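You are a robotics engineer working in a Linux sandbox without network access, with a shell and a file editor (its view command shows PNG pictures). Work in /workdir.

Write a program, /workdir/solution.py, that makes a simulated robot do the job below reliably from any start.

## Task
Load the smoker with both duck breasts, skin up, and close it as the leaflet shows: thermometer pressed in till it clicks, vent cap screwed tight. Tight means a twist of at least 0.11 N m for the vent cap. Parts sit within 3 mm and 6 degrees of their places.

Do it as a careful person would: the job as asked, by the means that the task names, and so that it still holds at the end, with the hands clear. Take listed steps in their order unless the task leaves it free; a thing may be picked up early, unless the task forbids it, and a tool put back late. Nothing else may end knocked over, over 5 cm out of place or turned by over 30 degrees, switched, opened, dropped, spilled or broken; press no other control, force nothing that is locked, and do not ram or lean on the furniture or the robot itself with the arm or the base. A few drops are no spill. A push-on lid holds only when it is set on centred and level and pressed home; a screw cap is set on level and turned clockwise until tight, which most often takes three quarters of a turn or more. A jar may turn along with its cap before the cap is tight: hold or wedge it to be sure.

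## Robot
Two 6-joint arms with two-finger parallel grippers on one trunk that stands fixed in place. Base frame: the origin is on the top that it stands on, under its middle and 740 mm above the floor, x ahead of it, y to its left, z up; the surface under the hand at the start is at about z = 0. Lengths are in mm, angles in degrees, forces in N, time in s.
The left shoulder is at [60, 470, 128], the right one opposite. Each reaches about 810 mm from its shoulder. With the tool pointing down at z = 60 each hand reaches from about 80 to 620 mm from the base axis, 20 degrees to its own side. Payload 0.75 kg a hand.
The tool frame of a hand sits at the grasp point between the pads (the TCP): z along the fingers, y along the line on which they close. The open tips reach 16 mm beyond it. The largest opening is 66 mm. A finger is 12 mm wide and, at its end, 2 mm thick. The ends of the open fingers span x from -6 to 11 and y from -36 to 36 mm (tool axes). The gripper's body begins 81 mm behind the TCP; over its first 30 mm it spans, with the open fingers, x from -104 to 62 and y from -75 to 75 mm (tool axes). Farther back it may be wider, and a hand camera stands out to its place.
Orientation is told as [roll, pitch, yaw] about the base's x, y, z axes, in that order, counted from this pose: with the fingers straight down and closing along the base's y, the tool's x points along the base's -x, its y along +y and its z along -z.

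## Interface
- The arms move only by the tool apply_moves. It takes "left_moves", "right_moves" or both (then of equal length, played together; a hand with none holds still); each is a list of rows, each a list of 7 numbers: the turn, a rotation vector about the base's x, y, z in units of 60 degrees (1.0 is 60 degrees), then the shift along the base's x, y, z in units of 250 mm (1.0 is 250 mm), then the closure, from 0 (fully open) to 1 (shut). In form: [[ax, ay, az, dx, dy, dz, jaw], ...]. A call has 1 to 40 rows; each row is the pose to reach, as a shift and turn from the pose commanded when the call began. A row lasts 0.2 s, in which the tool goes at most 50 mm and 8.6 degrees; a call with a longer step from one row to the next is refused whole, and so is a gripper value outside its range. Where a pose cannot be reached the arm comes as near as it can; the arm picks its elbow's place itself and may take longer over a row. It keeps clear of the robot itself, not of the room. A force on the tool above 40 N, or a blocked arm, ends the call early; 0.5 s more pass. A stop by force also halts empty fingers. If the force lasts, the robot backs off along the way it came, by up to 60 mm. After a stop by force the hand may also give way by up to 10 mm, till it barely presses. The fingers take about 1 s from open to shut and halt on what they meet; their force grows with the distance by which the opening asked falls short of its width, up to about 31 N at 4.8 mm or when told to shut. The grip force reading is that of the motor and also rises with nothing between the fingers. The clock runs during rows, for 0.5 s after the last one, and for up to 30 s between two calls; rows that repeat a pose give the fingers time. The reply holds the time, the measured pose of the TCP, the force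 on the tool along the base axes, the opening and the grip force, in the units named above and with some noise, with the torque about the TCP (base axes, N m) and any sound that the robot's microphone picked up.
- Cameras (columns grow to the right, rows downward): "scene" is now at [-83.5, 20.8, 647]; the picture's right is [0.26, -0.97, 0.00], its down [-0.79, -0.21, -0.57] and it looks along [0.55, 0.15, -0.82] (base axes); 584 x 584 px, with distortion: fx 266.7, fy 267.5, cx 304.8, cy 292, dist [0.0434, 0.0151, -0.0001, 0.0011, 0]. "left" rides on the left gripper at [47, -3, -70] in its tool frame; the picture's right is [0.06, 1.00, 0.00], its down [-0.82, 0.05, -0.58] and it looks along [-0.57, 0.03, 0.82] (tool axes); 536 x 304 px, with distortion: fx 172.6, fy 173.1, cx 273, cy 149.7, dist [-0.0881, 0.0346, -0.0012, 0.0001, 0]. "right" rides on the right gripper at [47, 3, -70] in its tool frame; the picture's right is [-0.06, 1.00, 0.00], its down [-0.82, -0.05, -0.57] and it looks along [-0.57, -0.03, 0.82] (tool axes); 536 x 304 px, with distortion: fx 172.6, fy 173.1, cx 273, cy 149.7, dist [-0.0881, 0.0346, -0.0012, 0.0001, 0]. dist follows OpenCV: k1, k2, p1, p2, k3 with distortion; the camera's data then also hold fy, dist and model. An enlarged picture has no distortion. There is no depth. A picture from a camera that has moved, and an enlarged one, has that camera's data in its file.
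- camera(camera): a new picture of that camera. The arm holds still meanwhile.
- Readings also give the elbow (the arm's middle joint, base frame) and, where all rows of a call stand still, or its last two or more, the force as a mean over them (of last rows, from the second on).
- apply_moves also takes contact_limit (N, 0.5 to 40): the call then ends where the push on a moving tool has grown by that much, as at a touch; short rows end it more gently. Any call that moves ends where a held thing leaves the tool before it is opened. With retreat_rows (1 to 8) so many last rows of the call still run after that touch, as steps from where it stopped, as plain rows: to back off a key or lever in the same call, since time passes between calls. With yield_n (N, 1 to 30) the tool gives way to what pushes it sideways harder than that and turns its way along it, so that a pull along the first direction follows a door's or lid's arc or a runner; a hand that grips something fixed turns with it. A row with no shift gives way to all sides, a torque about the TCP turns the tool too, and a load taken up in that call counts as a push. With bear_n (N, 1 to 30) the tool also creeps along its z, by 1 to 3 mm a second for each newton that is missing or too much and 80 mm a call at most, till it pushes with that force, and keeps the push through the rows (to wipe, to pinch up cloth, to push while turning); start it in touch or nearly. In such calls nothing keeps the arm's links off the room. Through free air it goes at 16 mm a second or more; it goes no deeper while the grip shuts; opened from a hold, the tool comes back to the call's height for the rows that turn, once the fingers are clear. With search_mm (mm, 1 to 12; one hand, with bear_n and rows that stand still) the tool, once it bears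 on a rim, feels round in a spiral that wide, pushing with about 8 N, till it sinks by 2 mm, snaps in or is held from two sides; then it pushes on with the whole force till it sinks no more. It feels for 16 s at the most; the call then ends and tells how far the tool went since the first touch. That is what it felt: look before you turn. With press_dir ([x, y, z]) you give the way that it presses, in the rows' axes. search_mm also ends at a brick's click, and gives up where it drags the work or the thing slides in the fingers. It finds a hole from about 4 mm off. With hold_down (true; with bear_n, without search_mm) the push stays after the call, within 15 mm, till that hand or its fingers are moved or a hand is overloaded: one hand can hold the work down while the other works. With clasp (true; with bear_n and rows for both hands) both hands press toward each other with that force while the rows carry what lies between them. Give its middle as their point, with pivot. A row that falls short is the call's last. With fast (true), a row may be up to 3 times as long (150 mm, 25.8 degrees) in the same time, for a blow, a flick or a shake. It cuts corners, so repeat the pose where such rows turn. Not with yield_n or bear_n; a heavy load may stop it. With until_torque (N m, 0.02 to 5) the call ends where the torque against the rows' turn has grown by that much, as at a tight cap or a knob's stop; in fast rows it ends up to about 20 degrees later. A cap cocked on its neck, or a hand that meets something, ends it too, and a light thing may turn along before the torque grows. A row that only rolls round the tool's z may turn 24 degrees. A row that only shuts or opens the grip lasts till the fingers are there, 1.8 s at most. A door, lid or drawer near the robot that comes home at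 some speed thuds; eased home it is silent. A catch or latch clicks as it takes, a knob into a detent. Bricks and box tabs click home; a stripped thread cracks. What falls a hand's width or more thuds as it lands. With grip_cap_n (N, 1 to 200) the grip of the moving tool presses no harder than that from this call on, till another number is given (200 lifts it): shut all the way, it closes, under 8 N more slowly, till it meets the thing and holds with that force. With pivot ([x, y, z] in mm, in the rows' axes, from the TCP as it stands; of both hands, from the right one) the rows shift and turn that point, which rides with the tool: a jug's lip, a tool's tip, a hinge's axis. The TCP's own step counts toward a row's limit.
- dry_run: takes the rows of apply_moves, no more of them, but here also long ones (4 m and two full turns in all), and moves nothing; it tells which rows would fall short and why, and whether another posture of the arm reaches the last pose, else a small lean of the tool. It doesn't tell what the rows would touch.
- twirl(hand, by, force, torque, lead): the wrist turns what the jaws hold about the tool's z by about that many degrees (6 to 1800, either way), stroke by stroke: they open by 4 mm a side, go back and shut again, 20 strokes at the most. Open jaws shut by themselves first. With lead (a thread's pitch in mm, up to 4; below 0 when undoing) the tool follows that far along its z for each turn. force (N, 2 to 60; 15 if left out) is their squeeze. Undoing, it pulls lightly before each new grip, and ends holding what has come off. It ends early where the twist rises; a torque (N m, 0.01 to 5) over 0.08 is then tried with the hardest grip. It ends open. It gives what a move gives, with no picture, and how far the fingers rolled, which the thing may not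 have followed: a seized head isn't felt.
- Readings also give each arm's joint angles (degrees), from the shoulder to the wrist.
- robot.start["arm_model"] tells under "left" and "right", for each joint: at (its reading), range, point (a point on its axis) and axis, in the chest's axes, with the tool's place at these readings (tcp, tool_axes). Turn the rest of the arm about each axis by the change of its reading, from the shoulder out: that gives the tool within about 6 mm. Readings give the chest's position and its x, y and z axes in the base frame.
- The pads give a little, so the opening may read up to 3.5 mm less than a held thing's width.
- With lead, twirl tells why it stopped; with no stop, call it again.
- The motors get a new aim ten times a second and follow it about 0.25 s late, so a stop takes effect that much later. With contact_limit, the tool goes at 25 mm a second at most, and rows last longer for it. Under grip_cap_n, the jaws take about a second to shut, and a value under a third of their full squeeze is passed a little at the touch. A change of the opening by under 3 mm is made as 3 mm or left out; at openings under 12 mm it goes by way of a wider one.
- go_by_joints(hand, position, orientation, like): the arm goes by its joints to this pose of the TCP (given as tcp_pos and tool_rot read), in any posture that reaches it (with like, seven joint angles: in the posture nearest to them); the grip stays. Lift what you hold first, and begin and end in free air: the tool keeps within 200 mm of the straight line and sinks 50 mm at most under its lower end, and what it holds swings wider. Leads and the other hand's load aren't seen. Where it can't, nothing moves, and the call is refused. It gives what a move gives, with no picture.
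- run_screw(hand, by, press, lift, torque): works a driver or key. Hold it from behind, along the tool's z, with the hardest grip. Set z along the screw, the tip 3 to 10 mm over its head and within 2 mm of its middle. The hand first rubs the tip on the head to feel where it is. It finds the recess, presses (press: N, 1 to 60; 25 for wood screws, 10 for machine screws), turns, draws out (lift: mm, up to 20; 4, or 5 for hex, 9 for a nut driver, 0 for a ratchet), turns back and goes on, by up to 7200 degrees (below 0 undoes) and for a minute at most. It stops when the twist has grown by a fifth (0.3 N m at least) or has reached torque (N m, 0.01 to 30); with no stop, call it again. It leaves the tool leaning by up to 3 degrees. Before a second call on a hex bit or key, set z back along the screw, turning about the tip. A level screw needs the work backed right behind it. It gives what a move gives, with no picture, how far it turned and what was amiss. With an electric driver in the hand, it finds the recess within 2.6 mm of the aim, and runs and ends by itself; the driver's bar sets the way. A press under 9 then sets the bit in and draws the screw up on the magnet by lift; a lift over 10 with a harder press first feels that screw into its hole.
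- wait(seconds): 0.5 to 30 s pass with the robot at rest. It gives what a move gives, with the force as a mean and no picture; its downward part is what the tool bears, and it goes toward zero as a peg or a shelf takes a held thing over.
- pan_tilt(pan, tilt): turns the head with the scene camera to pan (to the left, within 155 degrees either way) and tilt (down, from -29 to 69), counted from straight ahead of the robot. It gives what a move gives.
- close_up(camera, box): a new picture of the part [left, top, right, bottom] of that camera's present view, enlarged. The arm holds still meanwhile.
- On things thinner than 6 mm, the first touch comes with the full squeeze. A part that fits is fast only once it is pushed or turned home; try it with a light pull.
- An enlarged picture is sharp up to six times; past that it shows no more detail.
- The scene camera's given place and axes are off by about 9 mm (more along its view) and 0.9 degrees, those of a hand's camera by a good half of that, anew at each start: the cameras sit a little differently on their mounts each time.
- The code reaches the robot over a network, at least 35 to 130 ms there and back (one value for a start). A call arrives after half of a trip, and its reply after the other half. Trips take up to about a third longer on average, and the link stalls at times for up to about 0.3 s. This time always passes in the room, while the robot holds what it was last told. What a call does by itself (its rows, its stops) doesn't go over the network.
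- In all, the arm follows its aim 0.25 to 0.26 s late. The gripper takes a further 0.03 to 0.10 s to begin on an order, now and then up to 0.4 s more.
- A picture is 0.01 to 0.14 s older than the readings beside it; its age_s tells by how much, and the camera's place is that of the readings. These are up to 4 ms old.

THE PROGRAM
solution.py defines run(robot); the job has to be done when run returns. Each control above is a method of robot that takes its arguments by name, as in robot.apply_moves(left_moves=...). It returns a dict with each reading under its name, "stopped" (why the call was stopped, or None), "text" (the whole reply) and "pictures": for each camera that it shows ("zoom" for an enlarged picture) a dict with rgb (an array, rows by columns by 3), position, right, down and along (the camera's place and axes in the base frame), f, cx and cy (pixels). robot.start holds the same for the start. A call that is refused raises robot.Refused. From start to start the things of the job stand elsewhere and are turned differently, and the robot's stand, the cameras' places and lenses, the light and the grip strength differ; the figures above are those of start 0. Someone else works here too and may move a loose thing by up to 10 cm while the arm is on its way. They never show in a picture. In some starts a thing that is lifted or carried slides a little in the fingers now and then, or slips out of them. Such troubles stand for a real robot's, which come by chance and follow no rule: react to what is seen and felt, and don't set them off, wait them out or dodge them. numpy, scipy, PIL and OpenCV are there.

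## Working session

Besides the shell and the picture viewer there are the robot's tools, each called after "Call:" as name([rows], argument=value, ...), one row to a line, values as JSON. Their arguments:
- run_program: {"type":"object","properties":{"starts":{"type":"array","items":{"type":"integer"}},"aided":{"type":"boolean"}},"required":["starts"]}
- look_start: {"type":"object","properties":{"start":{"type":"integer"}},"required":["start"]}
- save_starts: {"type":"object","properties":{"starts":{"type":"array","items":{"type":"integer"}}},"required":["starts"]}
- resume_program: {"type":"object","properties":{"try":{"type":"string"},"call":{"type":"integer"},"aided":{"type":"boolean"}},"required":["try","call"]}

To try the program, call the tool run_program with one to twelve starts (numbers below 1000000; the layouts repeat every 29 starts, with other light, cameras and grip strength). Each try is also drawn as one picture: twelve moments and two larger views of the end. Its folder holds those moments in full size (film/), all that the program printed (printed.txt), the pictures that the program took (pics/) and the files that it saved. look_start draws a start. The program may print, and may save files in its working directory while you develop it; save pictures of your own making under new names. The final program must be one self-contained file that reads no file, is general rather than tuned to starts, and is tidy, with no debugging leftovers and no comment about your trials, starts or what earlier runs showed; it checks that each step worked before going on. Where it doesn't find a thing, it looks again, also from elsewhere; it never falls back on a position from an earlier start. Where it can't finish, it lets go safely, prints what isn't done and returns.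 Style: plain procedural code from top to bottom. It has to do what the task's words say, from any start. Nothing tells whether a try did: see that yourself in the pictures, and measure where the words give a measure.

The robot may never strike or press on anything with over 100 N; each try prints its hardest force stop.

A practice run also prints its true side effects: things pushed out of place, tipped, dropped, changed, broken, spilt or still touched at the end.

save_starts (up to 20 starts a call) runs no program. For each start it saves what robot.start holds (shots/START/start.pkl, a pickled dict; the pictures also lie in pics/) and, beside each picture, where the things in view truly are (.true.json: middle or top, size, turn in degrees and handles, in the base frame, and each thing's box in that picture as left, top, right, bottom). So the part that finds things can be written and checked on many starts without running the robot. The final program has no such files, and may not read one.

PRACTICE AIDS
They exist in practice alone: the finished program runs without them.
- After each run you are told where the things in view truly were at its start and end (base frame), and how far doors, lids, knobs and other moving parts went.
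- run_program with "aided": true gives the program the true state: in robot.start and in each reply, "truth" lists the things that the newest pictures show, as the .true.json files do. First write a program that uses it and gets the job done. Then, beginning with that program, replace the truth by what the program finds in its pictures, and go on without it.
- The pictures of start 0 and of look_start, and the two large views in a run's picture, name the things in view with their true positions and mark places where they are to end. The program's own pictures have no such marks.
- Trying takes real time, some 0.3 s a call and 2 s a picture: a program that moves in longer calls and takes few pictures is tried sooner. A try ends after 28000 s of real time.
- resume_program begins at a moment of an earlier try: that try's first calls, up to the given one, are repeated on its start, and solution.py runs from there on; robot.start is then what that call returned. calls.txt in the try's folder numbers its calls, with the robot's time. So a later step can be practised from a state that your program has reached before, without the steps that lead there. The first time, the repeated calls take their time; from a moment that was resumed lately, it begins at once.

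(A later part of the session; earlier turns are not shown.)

```bash
cd /workdir/dev; cat src/65_search.py src/70_act.py
```

```text
# ---------------------------------------------------------------- searching

SEARCH_ORDER = ('lid', 'tray', 'rack', 'duck1', 'duck2', 'cup', 'cap', 'puck', 'thermometer')
PAN_SLACK = [10, 10, 0.3, 0.15, 0.15, 3]
LEAST_WORTH = {'cup': 0.42, 'puck': 0.25, 'cap': 0.3, 'thermometer': 0.22}


def level_at(name, point):
    """The height at which a part would rest at a point."""
    carrier, _, z = SEATS[kind_of(name)]
    return BOARD / 2 if off_pan(point) > 0 else z if carrier == 'pan' else 98


def adopt(name, camera, worth, T):
    """Believe a match if it is good enough."""
    if worth < LEAST_WORTH.get(name, 0.4):
        return False
    if name == 'puck' and T[2, 2] < 0.5 * T[0, 2]:
        T = flipped(name, T)
    set_part(name, T, FALLEN_SLACK if name in state['fallen'] else slack(kind_of(name)) + [8, 8, 0, 0, 0, 0])
    look(camera, name)
    return True


def best_match(matches):
    return max(matches, key=lambda match: match[0])


def seat_match(name, pictures, camera):
    """The worth and the pose of the best match for a part in its seat."""
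    loose = name == 'thermometer'
    starts = [(0, where(SEATS[kind_of(name)][0]) @ seat @ shift(z=10 * loose)) for seat in seats(name)[:4]]
    worth, T = best_pose(name, pictures, camera, starts, np.array([2, 2, 2 + 5 * loose, 2, 2, 2]))
    return worth + 0.03, T


def fallen_matches(name, pictures, point):
    """Matches for a part that fell: round the point where it was lost, wherever the table has changed, and in the pan."""
    areas = [(point, 150)] + [(place, 40) for place in changed_places(pictures, state['before']) if name in ROUND]
    middle = where('pan')[:3, 3]
    matches = [hunt(name, pictures, 'scene', *area, state['before']) for area in areas]
    return matches + [detect(name, pictures, 'scene', [other for other in SMALL if other != 'cup'], level_at(name, middle), middle, 200)]


def find_pan(pictures, camera):
    """Find the pan, with all that is in it, in pictures from one place."""
    top = 'lid' if 'lid' in state['fitted'] else 'pan'
    former = where('pan') if 'pan' in state['poses'] else None
    near = () if former is None else (former[:3, 3], 280)
    worth, T = detect(top, pictures, camera, ['leaflet'], SEATS['lid'][2] * (top == 'lid'), *near)
    if worth < 0.3:
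        return False
    yaw = 0 if former is None else yaw_of(former)
    set_part('pan', shift(*T[:2, 3]) @ turn(z=yaw + (yaw_of(T) - yaw + 90) % 180 - 90), PAN_SLACK)
    if look(camera, 'pan')[0]:
        return True
    if former is None:
        del state['poses']['pan'], state['parent']['pan']
    else:
        set_part('pan', former, PAN_SLACK)
    return False


def locate_pan(pictures):
    """Make sure where the pan stands: from the head, or else from a hand high over the table."""
    if 'pan' in state['poses'] and look('scene', 'pan')[0] or find_pan(pictures, 'scene'):
        return True
    for y in (150, -50):
        hand = vantage('pan', np.array([340, y, 0]), 280)
        found = hand and find_pan([snap(hand)], hand)
        if hand:
            park(hand)
        if found:
            return True
    return False


def take_stock(suspect=None):
    """Look over the whole table for the pan, for the suspect part and for those that aren't where they were."""
    for hand in HANDS:
        park(hand)
    pictures = survey()
    if not locate_pan(pictures):
        return False
    if 'leaflet' not in state['fixtures']:
        map_table(pictures)
    loose = [name for name in SEARCH_ORDER if name not in state['fitted'] and not holder(name)]
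    lost = [name for name in loose if name == suspect or name not in state['poses'] or look('scene', name)[0] is False]
    last = {name: (where(name), centre(name)) for name in lost if name in state['poses']}
    for name in last:
        del state['poses'][name], state['parent'][name]
    for name in lost:
        matches = [detect(name, pictures, 'scene', [*state['poses'], 'leaflet'])]
        if name == suspect and name in last:
            matches += [best_pose(name, pictures, 'scene', [(0, last[name][0])], slack(kind_of(name))), seat_match(name, pictures, 'scene')]
            if name in state['fallen'] or best_match(matches)[0] < 0.58:
                state['fallen'].add(name)
                matches += fallen_matches(name, pictures, last[name][1])
        if not adopt(name, 'scene', *best_match(matches)) and name in last:
            set_part(name, last[name][0], slack(kind_of(name)))
    if 'holder' not in state['fixtures'] and 'thermometer' in state['poses']:
        worth, T = detect('holder', pictures, 'scene', [*state['poses'], 'leaflet'], BOARD)
        state['fixtures']['holder'] = SOLIDS['holder'], shift(*(T if worth > 0.5 else where('thermometer'))[:2, 3], BOARD)
    return True


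def vantage(name, point, height):
    """Take the best placed hand to where its camera sees a point at a slant. Gives that hand."""
    marks, options = point + BALL * [20, 20, 4], []
    screens = [(SOLIDS[kind_of(other)], inv(where(other))) for other in state['poses'] if other != name]
    for hand, azimuth, lean in itertools.product(HANDS, range(0, 360, 20), (0, -15, 15, -30, 30)):
        T = shift(*point) @ turn(z=azimuth) @ turn(y=lean) @ DOWN @ shift(0.63 * height, 0, -height)
        cost = strain(hand, T) + norm(point - SHOULDER[hand]) / 150 + (lean / 15) ** 2
        if cost < np.inf and not load_of(hand):
            eye = (T @ state['mount'][hand])[:3, 3]
            unseen = sum(hidden(solids, carry(view, eye), carry(view, marks)).mean() for solids, view in screens)
            options.append((cost + 20 * unseen, hand, T))
    for _, hand, T in sorted(options, key=lambda option: option[0]):
        if clearance(hand, gripper_cloud(66), [T]) > 15:
            make_room(hand)
            arrived = travel(hand, T)
            set_jaw(hand, 66)
            return hand if arrived else None
    return None


def inspect(name, point, height=90):
    """Look for a part round a point with a hand's camera, and learn how it lies."""
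    kind, hand = kind_of(name), vantage(name, point, height)
    if hand is None:
        return False
    if name in state['fallen'] and name in state['poses'] and kind not in ROUND and look(hand, name)[0]:
        return True
    for margin in (1.2 * height, 30):
        pictures, radius = [snap_around(hand, point[None], size_of(kind) + margin)], size_of(kind) + margin + 10
        matches = [detect(name, pictures, hand, ['duck1', 'duck2'] * (kind == 'duck'), level_at(name, point), point, radius)]
        if name in state['fallen'] and kind in ROUND:
            matches.append(hunt(name, pictures, hand, point, min(margin, 70)))
        worth, T = best_match(matches)
        if T is None:
            return False
        point = carry(T, middle_of(kind))
    return adopt(name, hand, worth, T)


def locate(name):
    """Make sure where a loose part lies, and if it is lost look for it all round the pan."""
    if name in state['poses']:
        plain = kind_of(name) not in ROUND and name not in state['fallen'] and state['setbacks'] < 2
        if plain and look('scene', name)[0] or inspect(name, centre(name), 90 if kind_of(name) in ROUND else 150):
            return True
        del state['poses'][name], state['parent'][name]
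    pan = where('pan')[:3, 3]
    for x, y in ((100, 190), (100, -190), (0, 0), (-150, 200), (-150, -200), (0, 420), (0, -420)):
        point = pan + [x, y, 10]
        if inspect(name, point + [0, 0, level_at(name, point)], 170):
            return kind_of(name) not in ROUND or inspect(name, centre(name))
    return False


def calibrate_arm(hand):
    """Learn an arm's errors from views of the pan."""
    middle = where('pan')[:3, 3]
    bearing = np.degrees(np.arctan2(*(middle - SHOULDER[hand])[1::-1]))
    for swing, height in ((0, 200), (60 * np.sign(bearing), 170)):
        if not (travel(hand, shift(*middle[:2], height) @ turn(z=bearing - swing) @ shift(x=-30) @ DOWN) and look(hand, 'pan')[0]):
            return False
    return True


# ---------------------------------------------------------------- taking and putting

# Per kind: the heights over its seat of the last pause and of the release.
LOWERING = {'cup': (9, -0.5), 'puck': (14, -0.5), 'tray': (5, 1), 'rack': (5, 1), 'duck': (7, 2),
            'lid': (11, -0.5), 'cap': (12, -0.5), 'thermometer': (36, 20)}
# Per kind: how far it may seem to be off its seat, sideways, upward and by angle.
LIMITS = {'cup': (3.5, 3, 5), 'puck': (4, 5, 7), 'tray': (2.1, 2.8, 4), 'rack': (2.3, 2.8, 4), 'duck': (2.35, 4, 4),
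          'lid': (3, 2.2, 1.3), 'cap': (2.5, 3, 5), 'thermometer': (2.5, 23.5, 10)}
UNGUIDED = ('tray', 'rack', 'duck')


def calibrate_fingers(hand):
    """Find the hand camera's place from the fingers' edges."""
    views = []
    for width in (26, 66):
        edges = finger_edges(set_jaw(hand, width))
        views += [(snap(hand, box), edges) for box in (None, (170, 90, 375, 207))]
    state['mount'][hand] = inv(read_pose(state['reply'], hand)) @ camera_pose(views[-1][0])
    return measure_fingers(hand, views)


def holds(name):
    hand = holder(name)
    if hand is None or state['drive'][hand]['emptied']:
        return False
    width = grip_of(name, state['poses'][name])[0]
    return max(width - 6, 1.2) < state['reply'][hand + '_width'] < width + 3


def close_in(name, hand, grasp):
    """Bring the open fingers round a part under the hand's camera. Fails if the part isn't there any more."""
    make_room(hand)
    if not travel(hand, where(name) @ grasp @ shift(z=-70)):
        return False
    set_jaw(hand, grip_of(name, grasp)[2])
    if not (look(hand, name)[0] or holder(name) and look('scene', name)[0]):
        return False
    for _ in range(3):
        goal = where(name) @ grasp @ shift(z=-32)
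        align(hand, goal, 1.5, 1.5)
        loosen(name, [1, 1, 0.3, 0.3, 0.3, 1])
        if apart(where(hand), goal)[0] > 8 or look(hand, name)[0] is False:
            return False
        miss = apart(where(hand), where(name) @ grasp @ shift(z=-32))[0]
        if miss < 2.5:
            break
    if miss > 5 or not glide(hand, where(name) @ grasp, step=12, free=False):
        return False
    look(hand, name)
    goal = where(name) @ grasp
    if apart(where(hand), goal)[0] > 1.5:
        align(hand, shift(z=where(hand)[2, 3] - goal[2, 3]) @ goal, 1.2, 2.5)
    return apart(where(hand), goal)[0] < 6


def back_off(hand, length):
    glide(hand, within_reach(hand, where(hand) @ shift(z=-length)), step=14)


def take(name, hand, grasp):
    """Grip a part and lift it, or take it over from the other hand."""
    giver, lift, near = holder(name), hover_height(name, where(name)), close_in(name, hand, grasp)
    width, squeeze, opening, _ = grip_of(name, grasp)
    if not near or not max(width - 6, 1.2) < set_jaw(hand, 0, grip_cap_n=squeeze) < width + 3:
        state['failures'].append((hand, where(name) @ grasp))
        set_jaw(hand, opening, grip_cap_n=200)
        back_off(hand, 50)
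        return False
    state['drive'][hand]['emptied'] = False
    state['fallen'].discard(name)
    set_part(name, where(name), [1.2, 1.2, 1.0, 2, 2.5, 2], hand)
    expect_load(hand, WEIGHTS[kind_of(name)])
    if giver:
        set_jaw(giver, state['reply'][giver + '_width'] + 24, grip_cap_n=200)
        back_off(giver, 60)
        park(giver)
    else:
        rise(hand, lift)
    if holds(name):
        look(hand, name)
    return holds(name)


def nudge(name):
    """Push a part that can't be gripped where it lies away from the pan's wall, with the shut fingertips."""
    body, middle, cloud, options = carry(where(name), EDGES[kind_of(name)][::3, :3]), centre(name), gripper_cloud(0), []
    stroke, wall = 55 if off_pan(middle) > 0 else 25, pan_wall(shift(*middle))
    for azimuth in range(0, 360, 20):
        push = stroke * turn(z=azimuth)[:3, 0]
        room = clearance(None, np.c_[body, 0 * body[:, 0]], [shift(*share * push + [0, 0, 4]) for share in (0, 0.5, 1)], [name], [wall])
        merit = abs(off_pan(middle + push)) / 4 + 8 * state['bare'][cells_of(body + push)].mean()
        behind = middle + push / stroke * (((body - middle) @ push).min() / stroke - 7)
        for hand, roll, lean, spin in itertools.product(HANDS, (0, -18, 18), (0, 15, 30), range(0, 360, 90)):
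            T = shift(*behind) @ turn(z=azimuth) @ turn(roll, lean) @ turn(z=spin) @ DOWN @ shift(-3, 0, -13)
            path = [T @ shift(z=-60), T, shift(*push) @ T, shift(*push) @ T @ shift(z=-60)]
            if room.min() > min(room[0], 1) - 1:
                cost = max(strain(hand, pose) for pose in path) + (tilt_of(T @ DOWN) / 20) ** 2 + blame(hand, T) - merit
                options.append((cost, hand, path, push))
    for cost, hand, path, push in sorted(options, key=lambda option: option[0]):
        if cost < np.inf and clearance(hand, cloud, path, [name], [wall]).min() > 0:
            state['failures'].append((hand, path[1]))
            make_room(hand)
            if travel(hand, path[0]) and look(hand, name)[0] is not False:
                set_jaw(hand, 0)
                if glide(hand, path[1], step=12) and glide(hand, path[2], step=6, free=False):
                    set_part(name, shift(*push) @ where(name), FALLEN_SLACK)
                state['fallen'].add(name)
                back_off(hand, 60)
            return


def offset(name, target):
    """How far a part is from its target: sideways, upward and by angle."""
    T = inv(target) @ where(name)
    return norm(T[:2, 3]), T[2, 3], tilt_of(T) if kind_of(name) in ROUND else apart(target, where(name))[1]


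def misfit(name):
    """The offset of a part from its nearest seat, or the larger one from its place on the part beneath."""
    offsets = []
    for share in (0, 1):
        targets = [where(SEATS[kind_of(name)][0]) @ seat for seat in seats(name, share)]
        offsets.append(offset(name, min(targets, key=lambda target: sum(apart(target, where(name))))))
    return np.max(offsets, 0)


def rise(hand, height):
    glide(hand, within_reach(hand, shift(z=height) @ where(hand)), step=14)


def let_go(name, carrier=None):
    hand, opening = holder(name), grip_of(name, state['poses'][name])[3]
    set_part(name, where(name), [2, 2, 2, 2, 2, 1.5], carrier)
    set_jaw(hand, opening, grip_cap_n=200)
    rise(hand, max(hover_height(name, where(name)), 40))


def set_down(name, T):
    """Lay a held part on the table."""
    hand = holder(name)
    for lift in (35, 10, LOWERING[kind_of(name)][1] if kind_of(name) in UNGUIDED else 0):
        goal = shift(z=lift) @ T @ inv(state['poses'][name])
        if not ((travel(hand, goal) if lift > 20 else glide(hand, goal, step=8, free=lift > 5)) and holds(name)):
            return False
        if lift > 5:
            loosen(name, [0.6, 0.1, 0.6, 0.2, 1.2, 0.4])
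            look(hand, name)
            look('scene', name)
    let_go(name)
    set_part(name, shift(*where(name)[:2, 3], T[2, 3]) @ shift(*-T[:3, 3]) @ T, slack(kind_of(name)))
    return True


def hand_over(name, T):
    """Offer a held part at a pose in the air, and take it there with the other hand."""
    giver = holder(name)
    make_room(giver)
    if not (travel(giver, T @ inv(state['poses'][name])) and holds(name)):
        return False
    look(giver, name)
    look('scene', name)
    leg = plan(name, taker=HANDS[giver == 'left'])
    return leg is not None and take(name, *leg[:2])


def watch(name, carrier):
    """Look at a held part and at its carrier. Tells whether both are about where they were expected."""
    loosen(name, [0.6, 0.1, 0.6, 0.2, 1.2, 0.4])
    answers = list(zip(look(holder(name), name, carrier), look('scene', name, carrier)))
    return all(any(pair) for pair in answers)


def steer(name, carrier, seat, lift, near):
    """Bring a held part to this height over its seat, which is given in the carrier's frame."""
    hand = holder(name)
    for _ in range(5):
        goal = shift(z=lift) @ where(carrier) @ seat @ inv(state['poses'][name])
        align(hand, goal, near * 0.7, 1.5 if kind_of(name) in ROUND else 0.8, state['poses'][name][:3, 3])
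        if not (holds(name) and watch(name, carrier)):
            return False
        side, up, angle = offset(name, where(carrier) @ seat)
        if side < near and abs(up - lift) < 2 * near and angle < 2:
            break
    return side < 2 * near


def put(name, seat):
    """Lower a held part on to its seat."""
    hand, carrier, (pause, release) = holder(name), SEATS[kind_of(name)][0], LOWERING[kind_of(name)]

    def goal(lift):
        return shift(z=lift) @ where(carrier) @ seat @ inv(state['poses'][name])

    hover = hover_height(name, where(carrier) @ seat)
    make_room(hand)
    if not (travel(hand, goal(hover)) and holds(name) and watch(name, carrier) and steer(name, carrier, seat, hover, 1.6)):
        return False
    for _ in range(4):
        if not (glide(hand, goal(pause), step=12) and steer(name, carrier, seat, pause, 0.9)):
            return False
        if kind_of(name) in UNGUIDED:
            return steer(name, carrier, seat, release, 0.9)
        for sway in (0, 1.5, 2.5):
            bottom = goal(release - sway)
            round_about = [shift(sway * np.cos(a), sway * np.sin(a)) @ bottom for a in np.arange(14) * np.pi / 6 if sway]
            move(hand, straight(where(hand), bottom) + round_about + [bottom] * bool(sway), step=6, free=False)
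            if not (holds(name) and watch(name, carrier)):
                return False
            side, up, _ = offset(name, where(carrier) @ seat)
            if (np.array([side, up]) < LIMITS[name][:2]).all():
                return True
            if side > 3.5:
                break
    return False


def in_place(name, excess=0.0):
    """Look at a part from the head, and tell whether it is within its limits; None if it is out of sight."""
    kind = kind_of(name)
    carrier, _, z = SEATS[kind]
    seen = look('scene', carrier, name)[1]
    if kind in UNGUIDED and abs(misfit(name)[1]) < 4.5 and tilt_of(where(name)) < 6:
        assume_level(name, carrier, z)
        loosen(name, [1.5, 1.5, 0, 0, 0, 1])
        look('scene', carrier, name)
    within = (misfit(name) - [excess, 0, 0] < LIMITS[kind]).all() and misfit(name)[1] > -6
    return seen if within else False


def seated(name, hand):
    """Look at a part that was put in, first with this hand's camera, and tell whether it sits in its place."""
    set_jaw(hand, 66)
    near = look(hand, SEATS[kind_of(name)][0], name)[1]
    park(hand)
    far = in_place(name)
    return bool(far or near and (misfit(name) < LIMITS[kind_of(name)]).all())
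```

```bash
cd /workdir/dev; cat src/80_close.py src/90_run.py; cat rs.py exp12.py harness.py ed.py
```

```text
# ---------------------------------------------------------------- pressing and screwing

def press_thermometer():
    """Push the dial straight down with the shut fingertips till it clicks."""
    name, options = 'thermometer', []

    def pose(way, tip):
        return shift(*carry(where(name), np.array([0, 0, 49.7]))) @ way @ shift(*-tip)

    for hand, azimuth, lean in itertools.product(HANDS, range(0, 360, 15), [*range(-46, -5, 4), *range(6, 47, 4)]):
        way = turn(z=azimuth) @ turn(y=lean) @ DOWN
        tip = min(FINGER[:2], key=lambda corner: carry(way, corner)[2])
        T = pose(way, tip)
        cost = max(strain(hand, shift(z=z) @ T) for z in (-15, 40)) + (lean / 12) ** 2 + (joints(hand, T)[3] / 8) ** 2
        options.append((cost, hand, way, tip))
    cost, hand, way, tip = min(options, key=lambda option: option[0])
    if cost == np.inf:
        return False
    make_room(hand)
    travel(hand, shift(z=40) @ pose(way, tip))
    set_jaw(hand, 66)
    if not look(hand, 'lid', name)[1]:
        return False
    set_jaw(hand, 0, grip_cap_n=200)
    align(hand, shift(z=5) @ pose(way, tip), 1.0, 2.0, tip)
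    glide(hand, shift(z=-2) @ pose(way, tip), step=5, free=False)
    state['heard'].clear()
    touch = carry(where(hand), tip)
    outward = unit((touch - SHOULDER[hand]) * [1, 1, 0])
    for force, sway in itertools.product(range(9, 46, 3), (0, 0.12, -0.12)):
        q = state['q'][hand]
        pushed = send(hand, [q + lag(hand, q, np.zeros(6)) + give(hand, q, force * (sway * outward - [0, 0, 1]), tip)], step=8)
        if not pushed or state['heard'] or norm((carry(where(hand), tip) - touch)[:2]) > 8:
            break
    if state['heard'] and pushed:
        q = state['q'][hand]
        send(hand, [q + lag(hand, q, np.zeros(6)) + give(hand, q, [0, 0, -force], tip)], step=8)
    sunk = touch[2] - carry(where(hand), tip)[2]
    rise(hand, 45)
    set_jaw(hand, 66)
    clicked = bool({'click', 'snap'} & set(state['heard']))
    set_part(name, where('lid') @ seats(name)[0] if clicked else where(name) @ shift(z=-sunk / 2), [1, 1, 4, 2, 2, 1], 'lid')
    seen = look(hand, 'lid', name)[1]
    return clicked and seen is not False and misfit(name)[1] < 4


def twist_felt(hand):
    return -np.array(state['reply'][hand + '_moment']) @ where(hand)[:3, 2]


def screw_stroke(hand):
    """Turn the held cap clockwise as far as the wrist goes. Tells whether it came tight; None if it went wrong."""
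    drive, firm = state['drive'][hand], 0
    while state['q'][hand][5] < 148:
        turned = send(hand, [drive['command'] + [0, 0, 0, 0, 0, 3 if firm else 8]])
        if not turned or state['reply'][hand + '_width'] < GRIPS['cap'][1] - 5:
            return None
        firm = firm + 1 if twist_felt(hand) > 0.15 else 0
        if firm >= 2 and twist_felt(hand) > 0.3 or firm >= 7:
            return True
    return False


def tighten_cap():
    """Turn the cap clockwise, stroke by stroke, till it is tight."""
    name = 'cap'
    set_part(name, shift(*where(name)[:3, 3]), [1, 1, 1, 0.5, 0.5, 0], 'lid')
    options = [(strain(hand, where(name) @ way, reserve=0) + abs(joints(hand, where(name) @ way)[5] + 145) / 10, hand, way)
               for hand in HANDS for way in (grasp_pose(name, azimuth, 0) for azimuth in range(0, 360, 5))]
    cost, hand, way = min(options, key=lambda option: option[0])
    if cost == np.inf:
        return False
    tight = False if close_in(name, hand, way) else None
    for _ in range(10):
        if tight is not False:
            break
        set_jaw(hand, 0, grip_cap_n=200)
        tight = screw_stroke(hand)
        set_jaw(hand, 50, grip_cap_n=200)
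        if tight is False:
            send(hand, [state['drive'][hand]['command'] + [0, 0, 0, 0, 0, -145 - state['q'][hand][5]]])
            loosen(name, [0.5, 0.5, 1, 0.3, 0.3, 0])
            if not (look(hand, name)[0] and align(hand, where(name) @ way, 1.2, 2.0)):
                tight = None
    rise(hand, 45)
    set_jaw(hand, 66)
    loosen(name, [1, 1, 1.5, 1, 1, 0])
    seen = look(hand, 'lid', name)[1]
    side, up, angle = misfit(name)
    return bool(tight) and seen is not False and side < 3 and up < 0 and angle < 5


# ---------------------------------------------------------------- the job

FINISH = {'thermometer': press_thermometer, 'cap': tighten_cap}
NEIGHBOURS = {'rack': ('tray',), 'duck1': ('rack',), 'duck2': ('rack', 'duck1')}
RESTING_ON = {'tray': ('rack',), 'rack': ('duck2', 'duck1')}


def advance(name, aside=False):
    """Bring a part one leg nearer to its seat, or lay it aside. Tells whether that went as planned."""
    carrier, _, z = SEATS[kind_of(name)]
    if not holder(name):
        if not locate(name):
            return False
        leg = plan(name, aside)
        if leg is None and state['setbacks'] > 1:
            nudge(name)
        if not (leg and take(name, *leg[:2])):
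            return False
    leg = plan(name, aside) or plan(name, True)
    if leg is None:
        return False
    hand, grasp, goal, T = leg
    if not {'seat': put, 'table': set_down, 'hand': hand_over}[goal](name, T):
        if holds(name):
            state['failures'].append((hand, (where(carrier) @ T if goal == 'seat' else T) @ grasp))
        return False
    if goal != 'seat':
        return True
    let_go(name, carrier)
    T = inv(where(carrier)) @ where(name)
    loose = name == 'thermometer'
    set_part(name, where(carrier) @ shift(*T[:2, 3], z + 14 * loose) @ turn(z=yaw_of(T)), [2, 2, 2 + 2 * loose, 2, 2, 1.5], carrier)
    if seated(name, hand):
        state['fitted'].add(name)
    return name in state['fitted']


def recover(name):
    """After a leg that failed: get clear, and see where everything is now. Tells whether the pan was found."""
    hand = holder(name)
    state['setbacks'] += 1
    if holds(name):
        rise(hand, hover_height(name, where(name)))
    if holds(name) and travel(hand, shift(260, 0.88 * SHOULDER[hand][1], 200) @ shift(*-where(hand)[:3, 3]) @ where(hand)):
        anchor(hand, links(hand, state['q'][hand])[2])
        loosen(name, [3, 0.3, 3, 1, 6, 2])
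        look(hand, name)
    if hand and not holds(name):
        let_go(name)
        state['fallen'].add(name)
        T = where(name)
        set_part(name, shift(*T[:2, 3], level_at(name, T[:3, 3])) @ turn(z=yaw_of(T)), FALLEN_SLACK)
    return take_stock(name) or take_stock(name)


def install(name):
    for hand in HANDS:
        park(hand)
    state.update(before=survey(), failures=[], setbacks=0)
    for _ in range(14):
        if name not in state['fitted']:
            if advance(name):
                continue
        elif name not in FINISH or FINISH[name]():
            return True
        elif take_stock() and in_place(name, 2) is not False:
            continue
        state['fitted'].discard(name)
        if not recover(name):
            return False
        if name in state['poses'] and not holder(name) and misfit(name)[0] < 8 and in_place(name, min(0.2 * state['setbacks'] - 0.2, 0.6)):
            set_part(name, where(name), [1, 1, 1, 1, 1, 1], SEATS[kind_of(name)][0])
            state['fitted'].add(name)
    return False


def lay_aside(name):
    state['fitted'].discard(name)
    for _ in range(4):
        if advance(name, aside=True):
            return True
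        recover(name)
    return False


def mend_contents(last):
    """If the last part shifted one next to it, take that one back, and take out what lies on it. Gives the parts to put in again."""
    for name in (name for name in NEIGHBOURS.get(last, ()) if name in state['fitted']):
        loosen(name, [1.5, 1.5, 0, 0, 0, 1])
        if in_place(name, 0.7) is False:
            removed = [other for other in RESTING_ON.get(name, ()) if other in state['fitted'] and lay_aside(other)]
            state['fitted'].discard(name)
            return [name, *reversed(removed)]
    return []


def prepare():
    """Get to know the cameras, the arms and the table."""
    for hand in HANDS:
        anchor(hand, WAITING[hand])
    if not (all(calibrate_fingers(hand) or calibrate_fingers(hand) for hand in HANDS) and (take_stock() or take_stock())):
        return False
    for hand in HANDS:
        make_room(hand)
        if not (calibrate_arm(hand) or take_stock() and calibrate_arm(hand)):
            return False
    return True


def clear_hands():
    """Lay down whatever is still held, and take both hands away."""
    for hand in HANDS:
        for name in load_of(hand):
            if not lay_aside(name) and holder(name):
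                let_go(name)
        park(hand)


def run(robot):
    begin(robot)
    todo = list(PARTS[1:])
    try:
        for _ in range(20 if prepare() else 0):
            if not (todo and install(todo[0])):
                break
            todo = mend_contents(todo[0]) + todo[1:]
    except robot.Refused as refusal:
        print('A call was refused:', refusal)
    clear_hands()
    print('Not done: ' + ', '.join(todo) if todo else 'The smoker is loaded and closed.')
# restore a pickled state of a run
from off import *
def restore(run,tag):
    f=sorted(glob.glob(f'/workdir/runs/{run}/state_{tag}*.pkl'))[0]; S=pickle.load(open(f,'rb')); fake(run); args=S.pop('args',None); state.update(S); return args
def picture(run,no,F={}):
    if run not in F: F[run]=sorted(glob.glob(f'/workdir/runs/{run}/pics/*_zoom.png'),key=lambda f:int(f.split('/')[-1].split('_')[0]))
    f=F[run][no-1]; p=json.load(open(f[:-3]+'json')); p['rgb']=cv2.imread(f)[:,:,::-1].copy(); p['no']=no; return p
def why(name,inverted=False,top=12):
    src=where(name); wide,narrow=(gripper_cloud(w) for w in grip_of(name,np.eye(4)@DOWN)[2:]); out=[]
    for h in HANDS:
        for g,e in grasps(kind_of(name),inverted):
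            T=src@g; s=max(strain(h,p) for p in (T,shift(z=hover_height(name,src))@T,T@shift(z=-45)))
            if s==np.inf or tilt_of(T@DOWN)>75: continue
            c=clearance(h,wide,[T@shift(z=-z) for z in (0,20,45)]+[shift(z=30)@T],[name],[(BULK[kind_of(name)],src)])
            out.append((c.min(),h,tilt_of(T@DOWN),tilt_of(g@DOWN),s,c,T[:3,3]))
    for o in sorted(out,key=lambda o:-o[0])[:top]: print(o[1],'tool tilt %.0f lean %.0f strain %.1f'%o[2:5],o[5],o[6])
def why2(name,inverted=False,top=8):
    src=where(name); wide=gripper_cloud(grip_of(name,DOWN)[2]); out=[]
    for h in HANDS:
        for g,e in grasps(kind_of(name),inverted,True):
            T=src@g; s=max(strain(h,p) for p in (T,shift(z=hover_height(name,src))@T,T@shift(z=-45)))
            if s==np.inf: continue
            poses=[T@shift(z=-z) for z in (0,20,45)]+[shift(z=30)@T]; ex=[(BULK[kind_of(name)],src),pan_wall(T)]
            out.append((clearance(h,wide,poses,[name],ex).min(),h,T,g,poses,ex))
    for c,h,T,g,poses,ex in sorted(out,key=lambda o:-o[0])[:top]:
        per=np.array([clearance(h,p[None],poses,[name],ex) for p in wide]); i,j=np.unravel_index(per.argmin(),per.shape)
        print(h,'c %.1f tool tilt %.0f'%(c,tilt_of(T@DOWN)),g[:3,3],'worst',wide[i],j,'pan frame',carry(inv(where('pan'))@poses[j],wide[i,:3]))
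from harness import *
import harness,traceback
def run(robot):
    if type(robot).__name__!='Mock':
        wrap('seated',lambda r,*a: report(robot,a[0])); wrap('recover',lambda r,*a: report(robot,a[0],1e4))
    try: P.run(robot); report(robot)
    except Exception: pr(traceback.format_exc())
    pr('END',sorted(state['fitted']),f'cpu {time.process_time():.0f}'); dump()
from off import *
LOG=open('log.txt','w'); N=[0]; VIEWS=[]
os.makedirs('ov',exist_ok=True)
def pr(*a): print(f"[{state['reply'].get('t',0):.0f}]",*a,file=LOG,flush=True)
def f1(v): return ' '.join(f'{x:.1f}' for x in np.ravel(v))
def wrap(name,after):
    g=getattr(P,name)
    def w(*a,**k):
        r=g(*a,**k); after(r,*a,**k); return r
    setattr(P,name,w); globals()[name]=w
_fit=P.fit; LAST={}
def fitw(views,T,root,*a,**k):
    r=_fit(views,T,root,*a,**k); LAST.update(T0=T,T=T@twist(root@r[0]),sup=r[2],m=norm(r[0]),d=root@r[0]); return r
P.fit=fitw
_snap=P.snap
def snapw(cam,box=None):
    p=_snap(cam,box); N[0]+=1; p['no']=N[0]; return p
P.snap=snapw
def m_after(r,p,cam,name,*a,**k):
    q=LAST['sup'].mean() if len(LAST['sup']) else 0; sc=screens_for(name,cam+' camera')
    if 'no' not in p: return
    pr(f"  see#{p['no']} {cam[0]} {name} {'ok' if r else 'FAIL' if r is False else 'none'} q{q:.2f} n{len(LAST['sup'])} m{LAST['m']:.1f} d {f1(LAST['d'])}")
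    p['ov']=overlay(p,kind_of(name),LAST['T'],sc,im=p.get('ov'),col=(0,0,255) if 'ov' not in p else (0,255,0))
    im=p['ov'].copy(); cv2.putText(im,f"#{p['no']} {name} {q:.2f} t{state['reply'].get('t',0):.0f}",(4,16),0,.5,(0,255,255),1); cv2.imwrite(f"ov/{p['no']:03d}.jpg",im)
    VIEWS.append(dict(no=p['no'],name=name,cam=cam,T=LAST['T'],T0=LAST['T0'],q=q,ok=bool(r),sc=sc,f=p['f'],cx=p['cx'],cy=p['cy'],mask=np.packbits(p['mask']<1e4),held=holder(name),W=where(name)))
wrap('measure',m_after)
DRV=[]
def r_after(r,reply):
    if 'drive' in state: DRV.append({h:(state['drive'][h].get('command',state['q'][h]).copy(),state['q'][h].copy(),reply[h+'_wrist_force'],reply[h+'_moment'],reply['t']) for h in HANDS})
    if reply.get('stopped'): pr('  STOP',reply['stopped'])
    t=reply.get('text','')
    for l in t.split('\n'):
        if any(w in l.lower() for w in('heard','short','felt')): pr('  TEXT',l[:200])
wrap('note_reply',r_after)
_sj=P.set_jaw
def set_jaw(h,w,**k):
    T=where(h); r=_sj(h,w,**k); pr(f"  jaw {h[0]} {w:.0f} -> {r} F{state['reply'][h+'_gripper_force']} moved {f1((where(h)-T)[:3,3])}"); return r
P.set_jaw=set_jaw
wrap('offset',lambda r,n,T: pr('  off',n,f1(r),'xy',f1((inv(where('pan'))@where(n))[:2,3]),'F',(state['reply'][holder(n)+'_wrist_force'][2],round(state['errors'][SLOT[holder(n)][16]],2)) if holder(n) else ''))
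for n in('take','put','calibrate_fingers','calibrate_arm','close_in','set_down','hand_over','seated','inspect','locate','take_stock','locate_pan','press_thermometer','tighten_cap','screw_stroke','recover','install','in_place','lay_aside','nudge'):
    wrap(n,lambda r,*a,n=n,**k: pr(n.upper(),*[x for x in a if isinstance(x,str)],r,f'cpu {time.process_time():.0f}'))
P.FINISH.update(thermometer=P.press_thermometer,cap=P.tighten_cap)
wrap('travel',lambda r,h,T: r or pr('TRAVEL',h,False))
wrap('plan',lambda r,n,*a,**k: pr('PLAN',n,*((r[0],r[2],f'lean {tilt_of(r[1]@DOWN):.0f}',f1(r[3][:3,3]),f'{yaw_of(r[3]):.0f}','span %.0f'%norm(wrist_of(r[0],where(n)@r[1]))) if r else ['none'])))
def d_after(r,n,pics,cam,*a):
    pr('  detect',n,cam,f"#{pics[0].get('no')} {r[0]:.2f}",*([f1(r[1][:3,3]),f'yaw {yaw_of(r[1]):.0f} tilt {tilt_of(r[1]):.0f}'] if r[1] is not None else []))
wrap('detect',d_after)
TRACE=[0]
def s_after(r,h,*a,**k):
    if TRACE[0]:
        R=state['reply']; pr('    R',f1(where(h)[:3,3]),'F',R[h+'_wrist_force'],'Mz %.3f'%P.twist_felt(h),'q5 %.0f'%state['q'][h][5],'w',R[h+'_width'],R[h+'_gripper_force'])
wrap('send',s_after)
def traced(n):
    g=getattr(P,n)
    def w(*a):
        TRACE[0]=1; r=g(*a); TRACE[0]=0; return r
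    setattr(P,n,w); return w
traced('screw_stroke'); P.FINISH['thermometer']=traced('press_thermometer')
def dump(): pickle.dump(VIEWS,open('views.pkl','wb')); pickle.dump(DRV,open('drv.pkl','wb'))
def report(robot,only=None,far=125):
    r=robot.close_up(camera='scene',box=[0,0,584,584]); N[0]+=1
    if not r.get('truth'): return
    tr=truths(r['truth']); json.dump(r['truth'],open(f'truth_{N[0]}.json','w'))
    if 'pan' not in tr: return
    pan=truepose(tr['pan'])
    for n,t in tr.items():
        d=inv(pan)@truepose(t); d=d if abs(yaw_of(inv(pan)@where('pan')))<90 else turn(z=180)@d
        if n!='pan' and norm(d[:2,3])<far and (only is None or kind_of(only)==kind_of(n)): pr('TRUE',n,f1(d[:3,3]),f"yaw {yaw_of(d):.0f} tilt {t['tilt']}",*(['centre',f1(t['centre'])] if far>200 else []),'| believed',*([f1((inv(where('pan'))@where(only or n))[:3,3]),f'tilt {tilt_of(where(only or n)):.0f}'] if (only or n) in state['poses'] else []))
wrap('hunt',lambda r,n,pics,cam,*a: pr('  hunt',n,cam,f"#{pics[0].get('no')} {r[0]:.2f}",*([f1(r[1][:3,3]),f'yaw {yaw_of(r[1]):.0f} tilt {tilt_of(r[1]):.0f}'] if r[1] is not None else [])))
wrap('mend_contents',lambda r,*a: r and pr('MEND',r,False))

def keep_state(tag,**more): pickle.dump(more|{k:v for k,v in state.items() if k not in('robot','lens','before','reply')}|{'reply':{k:v for k,v in state['reply'].items() if k!='pictures'}},open(f"state_{tag}.pkl",'wb'))
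wrap('plan',lambda r,n,*a,**k: r or keep_state(f"{n}_{state['reply'].get('t',0):.0f}"))

_hunt=P.hunt
def huntw(n,pics,cam,point,radius,former=None):
    keep_state(f"hunt_{n}_{cam}_{pics[0].get('no')}",args=(n,[p.get('no') for p in pics],cam,point,radius,former and [p.get('no') for p in former]))
    return _hunt(n,pics,cam,point,radius,former)
P.hunt=huntw
def sub(f,a,b,n=1):
    p='/workdir/dev/src/'+f; s=open(p).read()
    assert s.count(a)>=1 and (n==0 or s.count(a)==n),(f,a[:60],s.count(a)); open(p,'w').write(s.replace(a,b))
def func(f,name,new):
    import re
    p='/workdir/dev/src/'+f; s=open(p).read(); m=re.search(r'^def %s\(.*?(?=^\S|\Z)'%name,s,re.S|re.M); assert m,name
    open(p,'w').write(s[:m.start()]+(new.strip('\n')+'\n\n\n' if new else '')+s[m.end():])
```

```bash
cd /workdir/dev; cat build.sh off.py t22.py t26.py; cat mock.py | head -80; cp -r src src_v6
```

```text
#!/bin/bash
cd /workdir/dev; cat src/*.py > prog.py
# offline helpers
import os; os.environ['OMP_NUM_THREADS']=os.environ['OPENBLAS_NUM_THREADS']='1'
import sys,pickle,time,types,glob,json
import numpy as np, cv2
import prog as P
from prog import *
from mont import mont,lab,load,load2,pic
np.set_printoptions(precision=1,suppress=True,linewidth=200)
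NAMES={'smoker pan':'pan','steel cup':'cup','oak chip puck':'puck','drip tray':'tray','wire rack':'rack','duck breast':'duck','smoker lid':'lid','dial thermometer':'thermometer','vent cap':'cap'}
def truepose(t,az=None):
    R=turn(z=t['yaw'])
    if t['tilt']>170: R=R@turn(x=180)
    return shift(*t['centre'])@R@shift(z=-t['size'][2]/2)
def truths(tr):
    out={}
    for t in tr:
        n=NAMES.get(t['name'])
        if n=='duck': n='duck2' if 'duck1' in out else 'duck1'
        if n: out[n]=t
    return out
def overlay(p,kind,T,screens=(),im=None,col=(0,0,255),sc=1,g=.7,edges=None):
    if im is None: im=cv2.resize((255*(p['rgb'][:,:,::-1]/255.)**g).astype(np.uint8),None,fx=sc,fy=sc,interpolation=cv2.INTER_CUBIC)
    _,px,_=samples(p,P.EDGES[kind] if edges is None else edges,P.SOLIDS.get(kind,()),screens,T)
    for u in px: cv2.circle(im,tuple(np.round(((u+.5)*sc-.5)*8).astype(int)),8,col,-1,cv2.LINE_AA,3)
    return im
def fake(run):
    s=int(run.split('start')[1]); 
    st=pickle.load(open(f'/workdir/shots/{s%29}/start.pkl','rb'))
    for c in('scene','left','right'):
        j=json.load(open(f'/workdir/runs/{run}/pics/000_{c}.json')); st['pictures'][c].update({k:j[k] for k in('f','cx','cy') if k in j})
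    begin(types.SimpleNamespace(start=st)); return st
def enter(p):
    state['reply']=p['r']
    for h in HANDS: note_joints(h,joints(h,read_pose(p['r'],h)))
    if p['cam']=='scene': state['head']=camera_pose(p)
    else: note_joints(p['cam'],joints(p['cam'],camera_pose(p)@inv(state['mount'][p['cam']])))
def plot(panels,out='a',W=1200,H=170,grid=0.5):
    ims=[]
    for series in panels:
        im=np.full((H,W,3),255,np.uint8); al=np.concatenate([np.ravel(s) for s in series]); lo,hi=np.nanmin(al),np.nanmax(al); lo-=.05*(hi-lo)+1e-6; hi+=.05*(hi-lo)
        Y=lambda v:int(H-(v-lo)/(hi-lo)*H)
        for g in np.arange(np.ceil(lo/grid)*grid,hi,grid): cv2.line(im,(0,Y(g)),(W,Y(g)),(220,220,220)); cv2.putText(im,f'{g:.1f}',(0,Y(g)),0,.35,(0,0,0))
        for s,c in zip(series,[(0,0,0),(0,0,255),(255,0,0),(0,160,0),(200,0,200),(0,150,200)]):
            pts=np.array([(30+(W-40)*i//max(len(s)-1,1),Y(v)) for i,v in enumerate(s)]); cv2.polylines(im,[pts],False,c,1,cv2.LINE_AA)
            for q in pts: cv2.circle(im,tuple(q),2,c,-1)
        im[-1]=0; ims.append(im)
    cv2.imwrite(f'/workdir/view/{out}.png',np.vstack(ims))
# replay the scene searches after drops
from rs import *
import re
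for f in sorted(sum((glob.glob(f'/workdir/runs/{a}/state_hunt_*_scene_*.pkl') for a in sys.argv[1:]),[]),key=lambda f:(f.split('/')[3],int(f.split('_')[-1][:-4]))):
    run=f.split('/')[3]; tag=f.split('state_')[1][:-4]; L=open(f'/workdir/runs/{run}/log.txt').read().split('\n'); n=tag.split('_')[1]; no=tag.split('_')[-1]
    i=next(k for k,l in enumerate(L) if f'hunt {n} scene #{no} ' in l); prev=[l for l in L[max(i-25,0):i] if 'left the tool' in l]
    if not prev: continue
    tr=[np.array(l.split('centre ')[1].split()[:3]+[l.split('tilt ')[1].split()[0]],float) for l in L[i:i+40] if 'TRUE '+n[:4] in l and 'centre' in l][:2]
    if not tr: continue
    n,nos,cam,pt,rad,former=restore(run,tag+'.'[:0]); pics=[picture(run,k) for k in nos]; state['before']=[picture(run,k) for k in former]; t=time.time()
    pl=changed_places(pics,state['before']); M=fallen_matches(n,pics,pt)
    def err(T): return min((norm(along_sight('scene',carry(T,middle_of(kind_of(n))),x[2])-x[:3]),x[3]) for x in tr) if T is not None else (999,0)
    b=best_match(M); print(run[-3:],n[:5],'true tilt %d'%err(b[1])[1],'BEST %.2f e%.0f t%.0f'%(b[0],err(b[1])[0],tilt_of(b[1])),'|',' '.join('%.2f/%.0f'%(w,err(T)[0]) for w,T in M),'| blob',[int(min(norm(along_sight('scene',p,x[2])-x[:3]) for x in tr)) for p in pl],'%.0fs'%(time.time()-t),flush=True)
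from sur import *
for r in [RUNS[int(i)] for i in sys.argv[1:]] or RUNS:
    pics,TR=tiles(r); tr=truths(TR); t0=time.time(); out=f"{int(r.split('start')[1])%29:2d}"
    w,T=detect('pan',pics,'scene',[],0); set_part('pan',T,PAN_SLACK); map_table(pics)
    for n in SEARCH_ORDER:
        k=kind_of(n); w,T=detect(n,pics,'scene',[*state['poses'],'leaflet'])
        ts=[t for m,t in tr.items() if kind_of(m)==k]
        if not ts: out+=f' {n[:3]}(hidden) {w:.2f}'; continue
        e,t=min(((norm(carry(T,middle_of(k))-t['centre']),t) for t in ts),key=lambda x:x[0])
        out+=f" {n[:3]}{'' if e<42 else '!!!'} {w:.2f}"+(f"(tilt {tilt_of(T):.0f} vs {t['tilt']})" if abs(tilt_of(T)-t['tilt'])>8 else '')
        if w>LEAST_WORTH.get(n,.4): set_part(n,T,slack(k))
    print(out,f'{time.time()-t0:.0f}s',flush=True)
# kinematic stand-in for the robot: catches exceptions and planning failures. python mock.py MODULE layout...
import sys,os,importlib
os.makedirs('/tmp/mock_start99',exist_ok=True); os.chdir('/tmp/mock_start99'); sys.path.insert(0,'/workdir/dev')
from off import *
from scipy.spatial.transform import Rotation as Ro
class Mock:
    class Refused(Exception): pass
    def __init__(s,k):
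        s.start=pickle.load(open(f'/workdir/shots/{k}/start.pkl','rb')); s.truth=json.load(open(f'/workdir/shots/{k}/pics/000_scene.true.json'))['things']
        s.T={h:read_pose(s.start,h) for h in HANDS}; s.jaw={h:0 for h in HANDS}; s.t=0; s.n=0
    def reply(s):
        r=dict(t=s.t,stopped=None,text='heard: click',truth=s.truth); s.n+=1
        for h in HANDS:
            q=joints(h,s.T[h]); d=state['drive'][h]
            T=links(h,q-lag(h,q,d['sense']))[2] if 'sense' in d else s.T[h]
            w=66*(1-s.jaw[h]); tip=carry(where(h),np.array([2,0,12.]))
            for n in state['poses']:
                k=kind_of(n)
                if k in GRIPS and (holder(n)==h or distance(SOLIDS[k],carry(inv(where(n)),tip[None]))[0]<(22 if k=='cup' else 10 if k=='rack' else 2)): w=max(w,grip_of(n,inv(where(n))@where(h))[0]-1)
            if s.jaw[h]==1 and 'thermometer' in state['fitted'] and 'cap' not in state['poses'].keys()&state['fitted'] and not load_of(h) and w<50: w=w
            r.update({h+'_joint angles':[0]*7,h+'_tcp_pos':T[:3,3].tolist(),h+'_tool_rot':Ro.from_matrix((T@DOWN)[:3,:3]).as_euler('xyz',degrees=True).tolist(),h+'_width':w,h+'_gripper_force':0,h+'_wrist_force':[0,0,0],h+'_moment':[0,0,.35*(q[5]>60)]})
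        return r
    def apply_moves(s,**k):
        for h in HANDS:
            rows=k.get(h+'_moves')
            if not rows: continue
            assert len(rows)<=40; T0=s.T[h]
            for r in rows:
                T=turn(*np.array(r[:3])*60)@shift(*-T0[:3,3])@T0; T[:3,3]=T0[:3,3]+np.array(r[3:6])*250
                d,a=apart(T,s.T[h]); assert d<50.01 and a<8.61,(d,a); assert 0<=r[6]<=1
                q=joints(h,T)
                if apart(links(h,q)[2],T)[0]>1 or abs(q[5])>179 or q[4]>129 or q[1]>73: print('  OUT OF REACH',h,q,T[:3,3])
                s.T[h]=T; s.jaw[h]=r[6]; s.t+=.2
        s.t+=.6; return s.reply()
    def go_by_joints(s,hand,position,orientation,like): s.T[hand]=read_pose({'h_tcp_pos':position,'h_tool_rot':orientation},'h'); return s.reply()
    def wait(s,seconds): s.t+=seconds; return s.reply()
    def close_up(s,camera,box):
        r=s.reply(); p=dict(s.start['pictures'][camera])
        if camera!='scene':
            C=read_pose(r,camera)@state['mount'][camera]; p.update(position=C[:3,3],right=C[:3,0],down=C[:3,1],along=C[:3,2])
        r['pictures']={'zoom':p}; return r
P.measure=lambda *a,**k: True
P.measure_fingers=lambda *a,**k: True
POSE={}
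def det(n,pics,cam,covered,level=4.5,middle=(0,0),radius=2000):
    if n in state['poses']: return .7,where(n)
    return (.7,POSE[n]) if n in POSE else (0,None)
P.detect=det
_sp=P.set_part
def sp(n,T,*a): POSE[n]=T; _sp(n,T,*a)
P.set_part=sp
M=importlib.import_module(sys.argv[1])
import harness
_ss=P.screw_stroke
def ss(h):
    r=_ss(h)
    if r: state['poses']['cap']=state['poses']['cap']@shift(z=-3.5)
    return r
P.screw_stroke=ss
P.measure=lambda *a,**k: True
for k in sys.argv[2:]:
    R=Mock(int(k)); t=time.time(); harness.LOG.seek(0); harness.LOG.truncate(); POSE.clear()
    for n,x in truths(R.truth).items():
        POSE[n]=truepose(x) if not 30<x['tilt']<170 else shift(*x['centre'])@turn(z=x['yaw'])@turn(x=x['tilt'])@shift(z=-25)
    POSE.setdefault('cup',shift(470,380,9)); POSE.setdefault('puck',shift(381,404,9))
    M.run(R); L=open('log.txt').read(); P_=[l.split('] ')[1].split() for l in L.split('\n') if '] ' in l]
    out=[]
    for w in P_:
        if w and w[0]=='PLAN': last=w
        if w and w[0]=='TAKE': out.append(f"{w[1][:3]}:{last[2][0]}{last[5] if len(last)>5 else ''}")
        if w and w[0] in('SET_DOWN','HAND_OVER'): out.append('>'+','.join(x[:-2] for x in last[6:8]))
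        if w and ('False' in w or 'None' in w or 'none' in w) and w[0] not in('SCREW_STROKE',) and not w[0].startswith('see'): out.append('['+' '.join(w[:3])+']')
    print('==',k,f'{R.t:.0f}s {R.n}c cpu {time.time()-t:.0f}',' '.join(out)[:420],flush=True)
    if 'Traceback' in L: print(L[L.index('Traceback'):][-900:])
```

```bash
cd /workdir/dev; ./build.sh; timeout 500 python mock.py exp12 0 5 2>&1 | tail -8; python lg.py 028 339 | cut -c1-200 | head -70
```

```text
The smoker is loaded and closed.
== 0 393s 549c cpu 13 cup:l0 puc:l0 tra:l0 rac:l0 duc:l8 duc:r0 >140,0 duc:l0 lid:r0 >230,-30 lid:l0 the:l48 cap:l0
The smoker is loaded and closed.
== 5 400s 510c cpu 13 cup:l0 >140,60 cup:r0 puc:l24 tra:l0 >110,120 tra:r16 rac:l26 duc:r0 duc:r0 lid:r0 the:r24 cap:r0
== 339 L20 cu:l0 [139 SLIP] [139 take puck left] pu:l0 tr:l0 [249 in_place tray] [249 seated tray left] [249 in_place tray] tr:l0 [314 in_place tray] [314 seated tray left] [314 in_place tray] tr:l0 r
      cup -0,1,4 | puc -1,2,10 | tra -2,1,30 y0 | rac -1,0,34 y0 | duc -49,3,62 y0 | duc 49,0,62 y0 | lid 1,-0,88 y0 | the -181,-415,-3 t61
```

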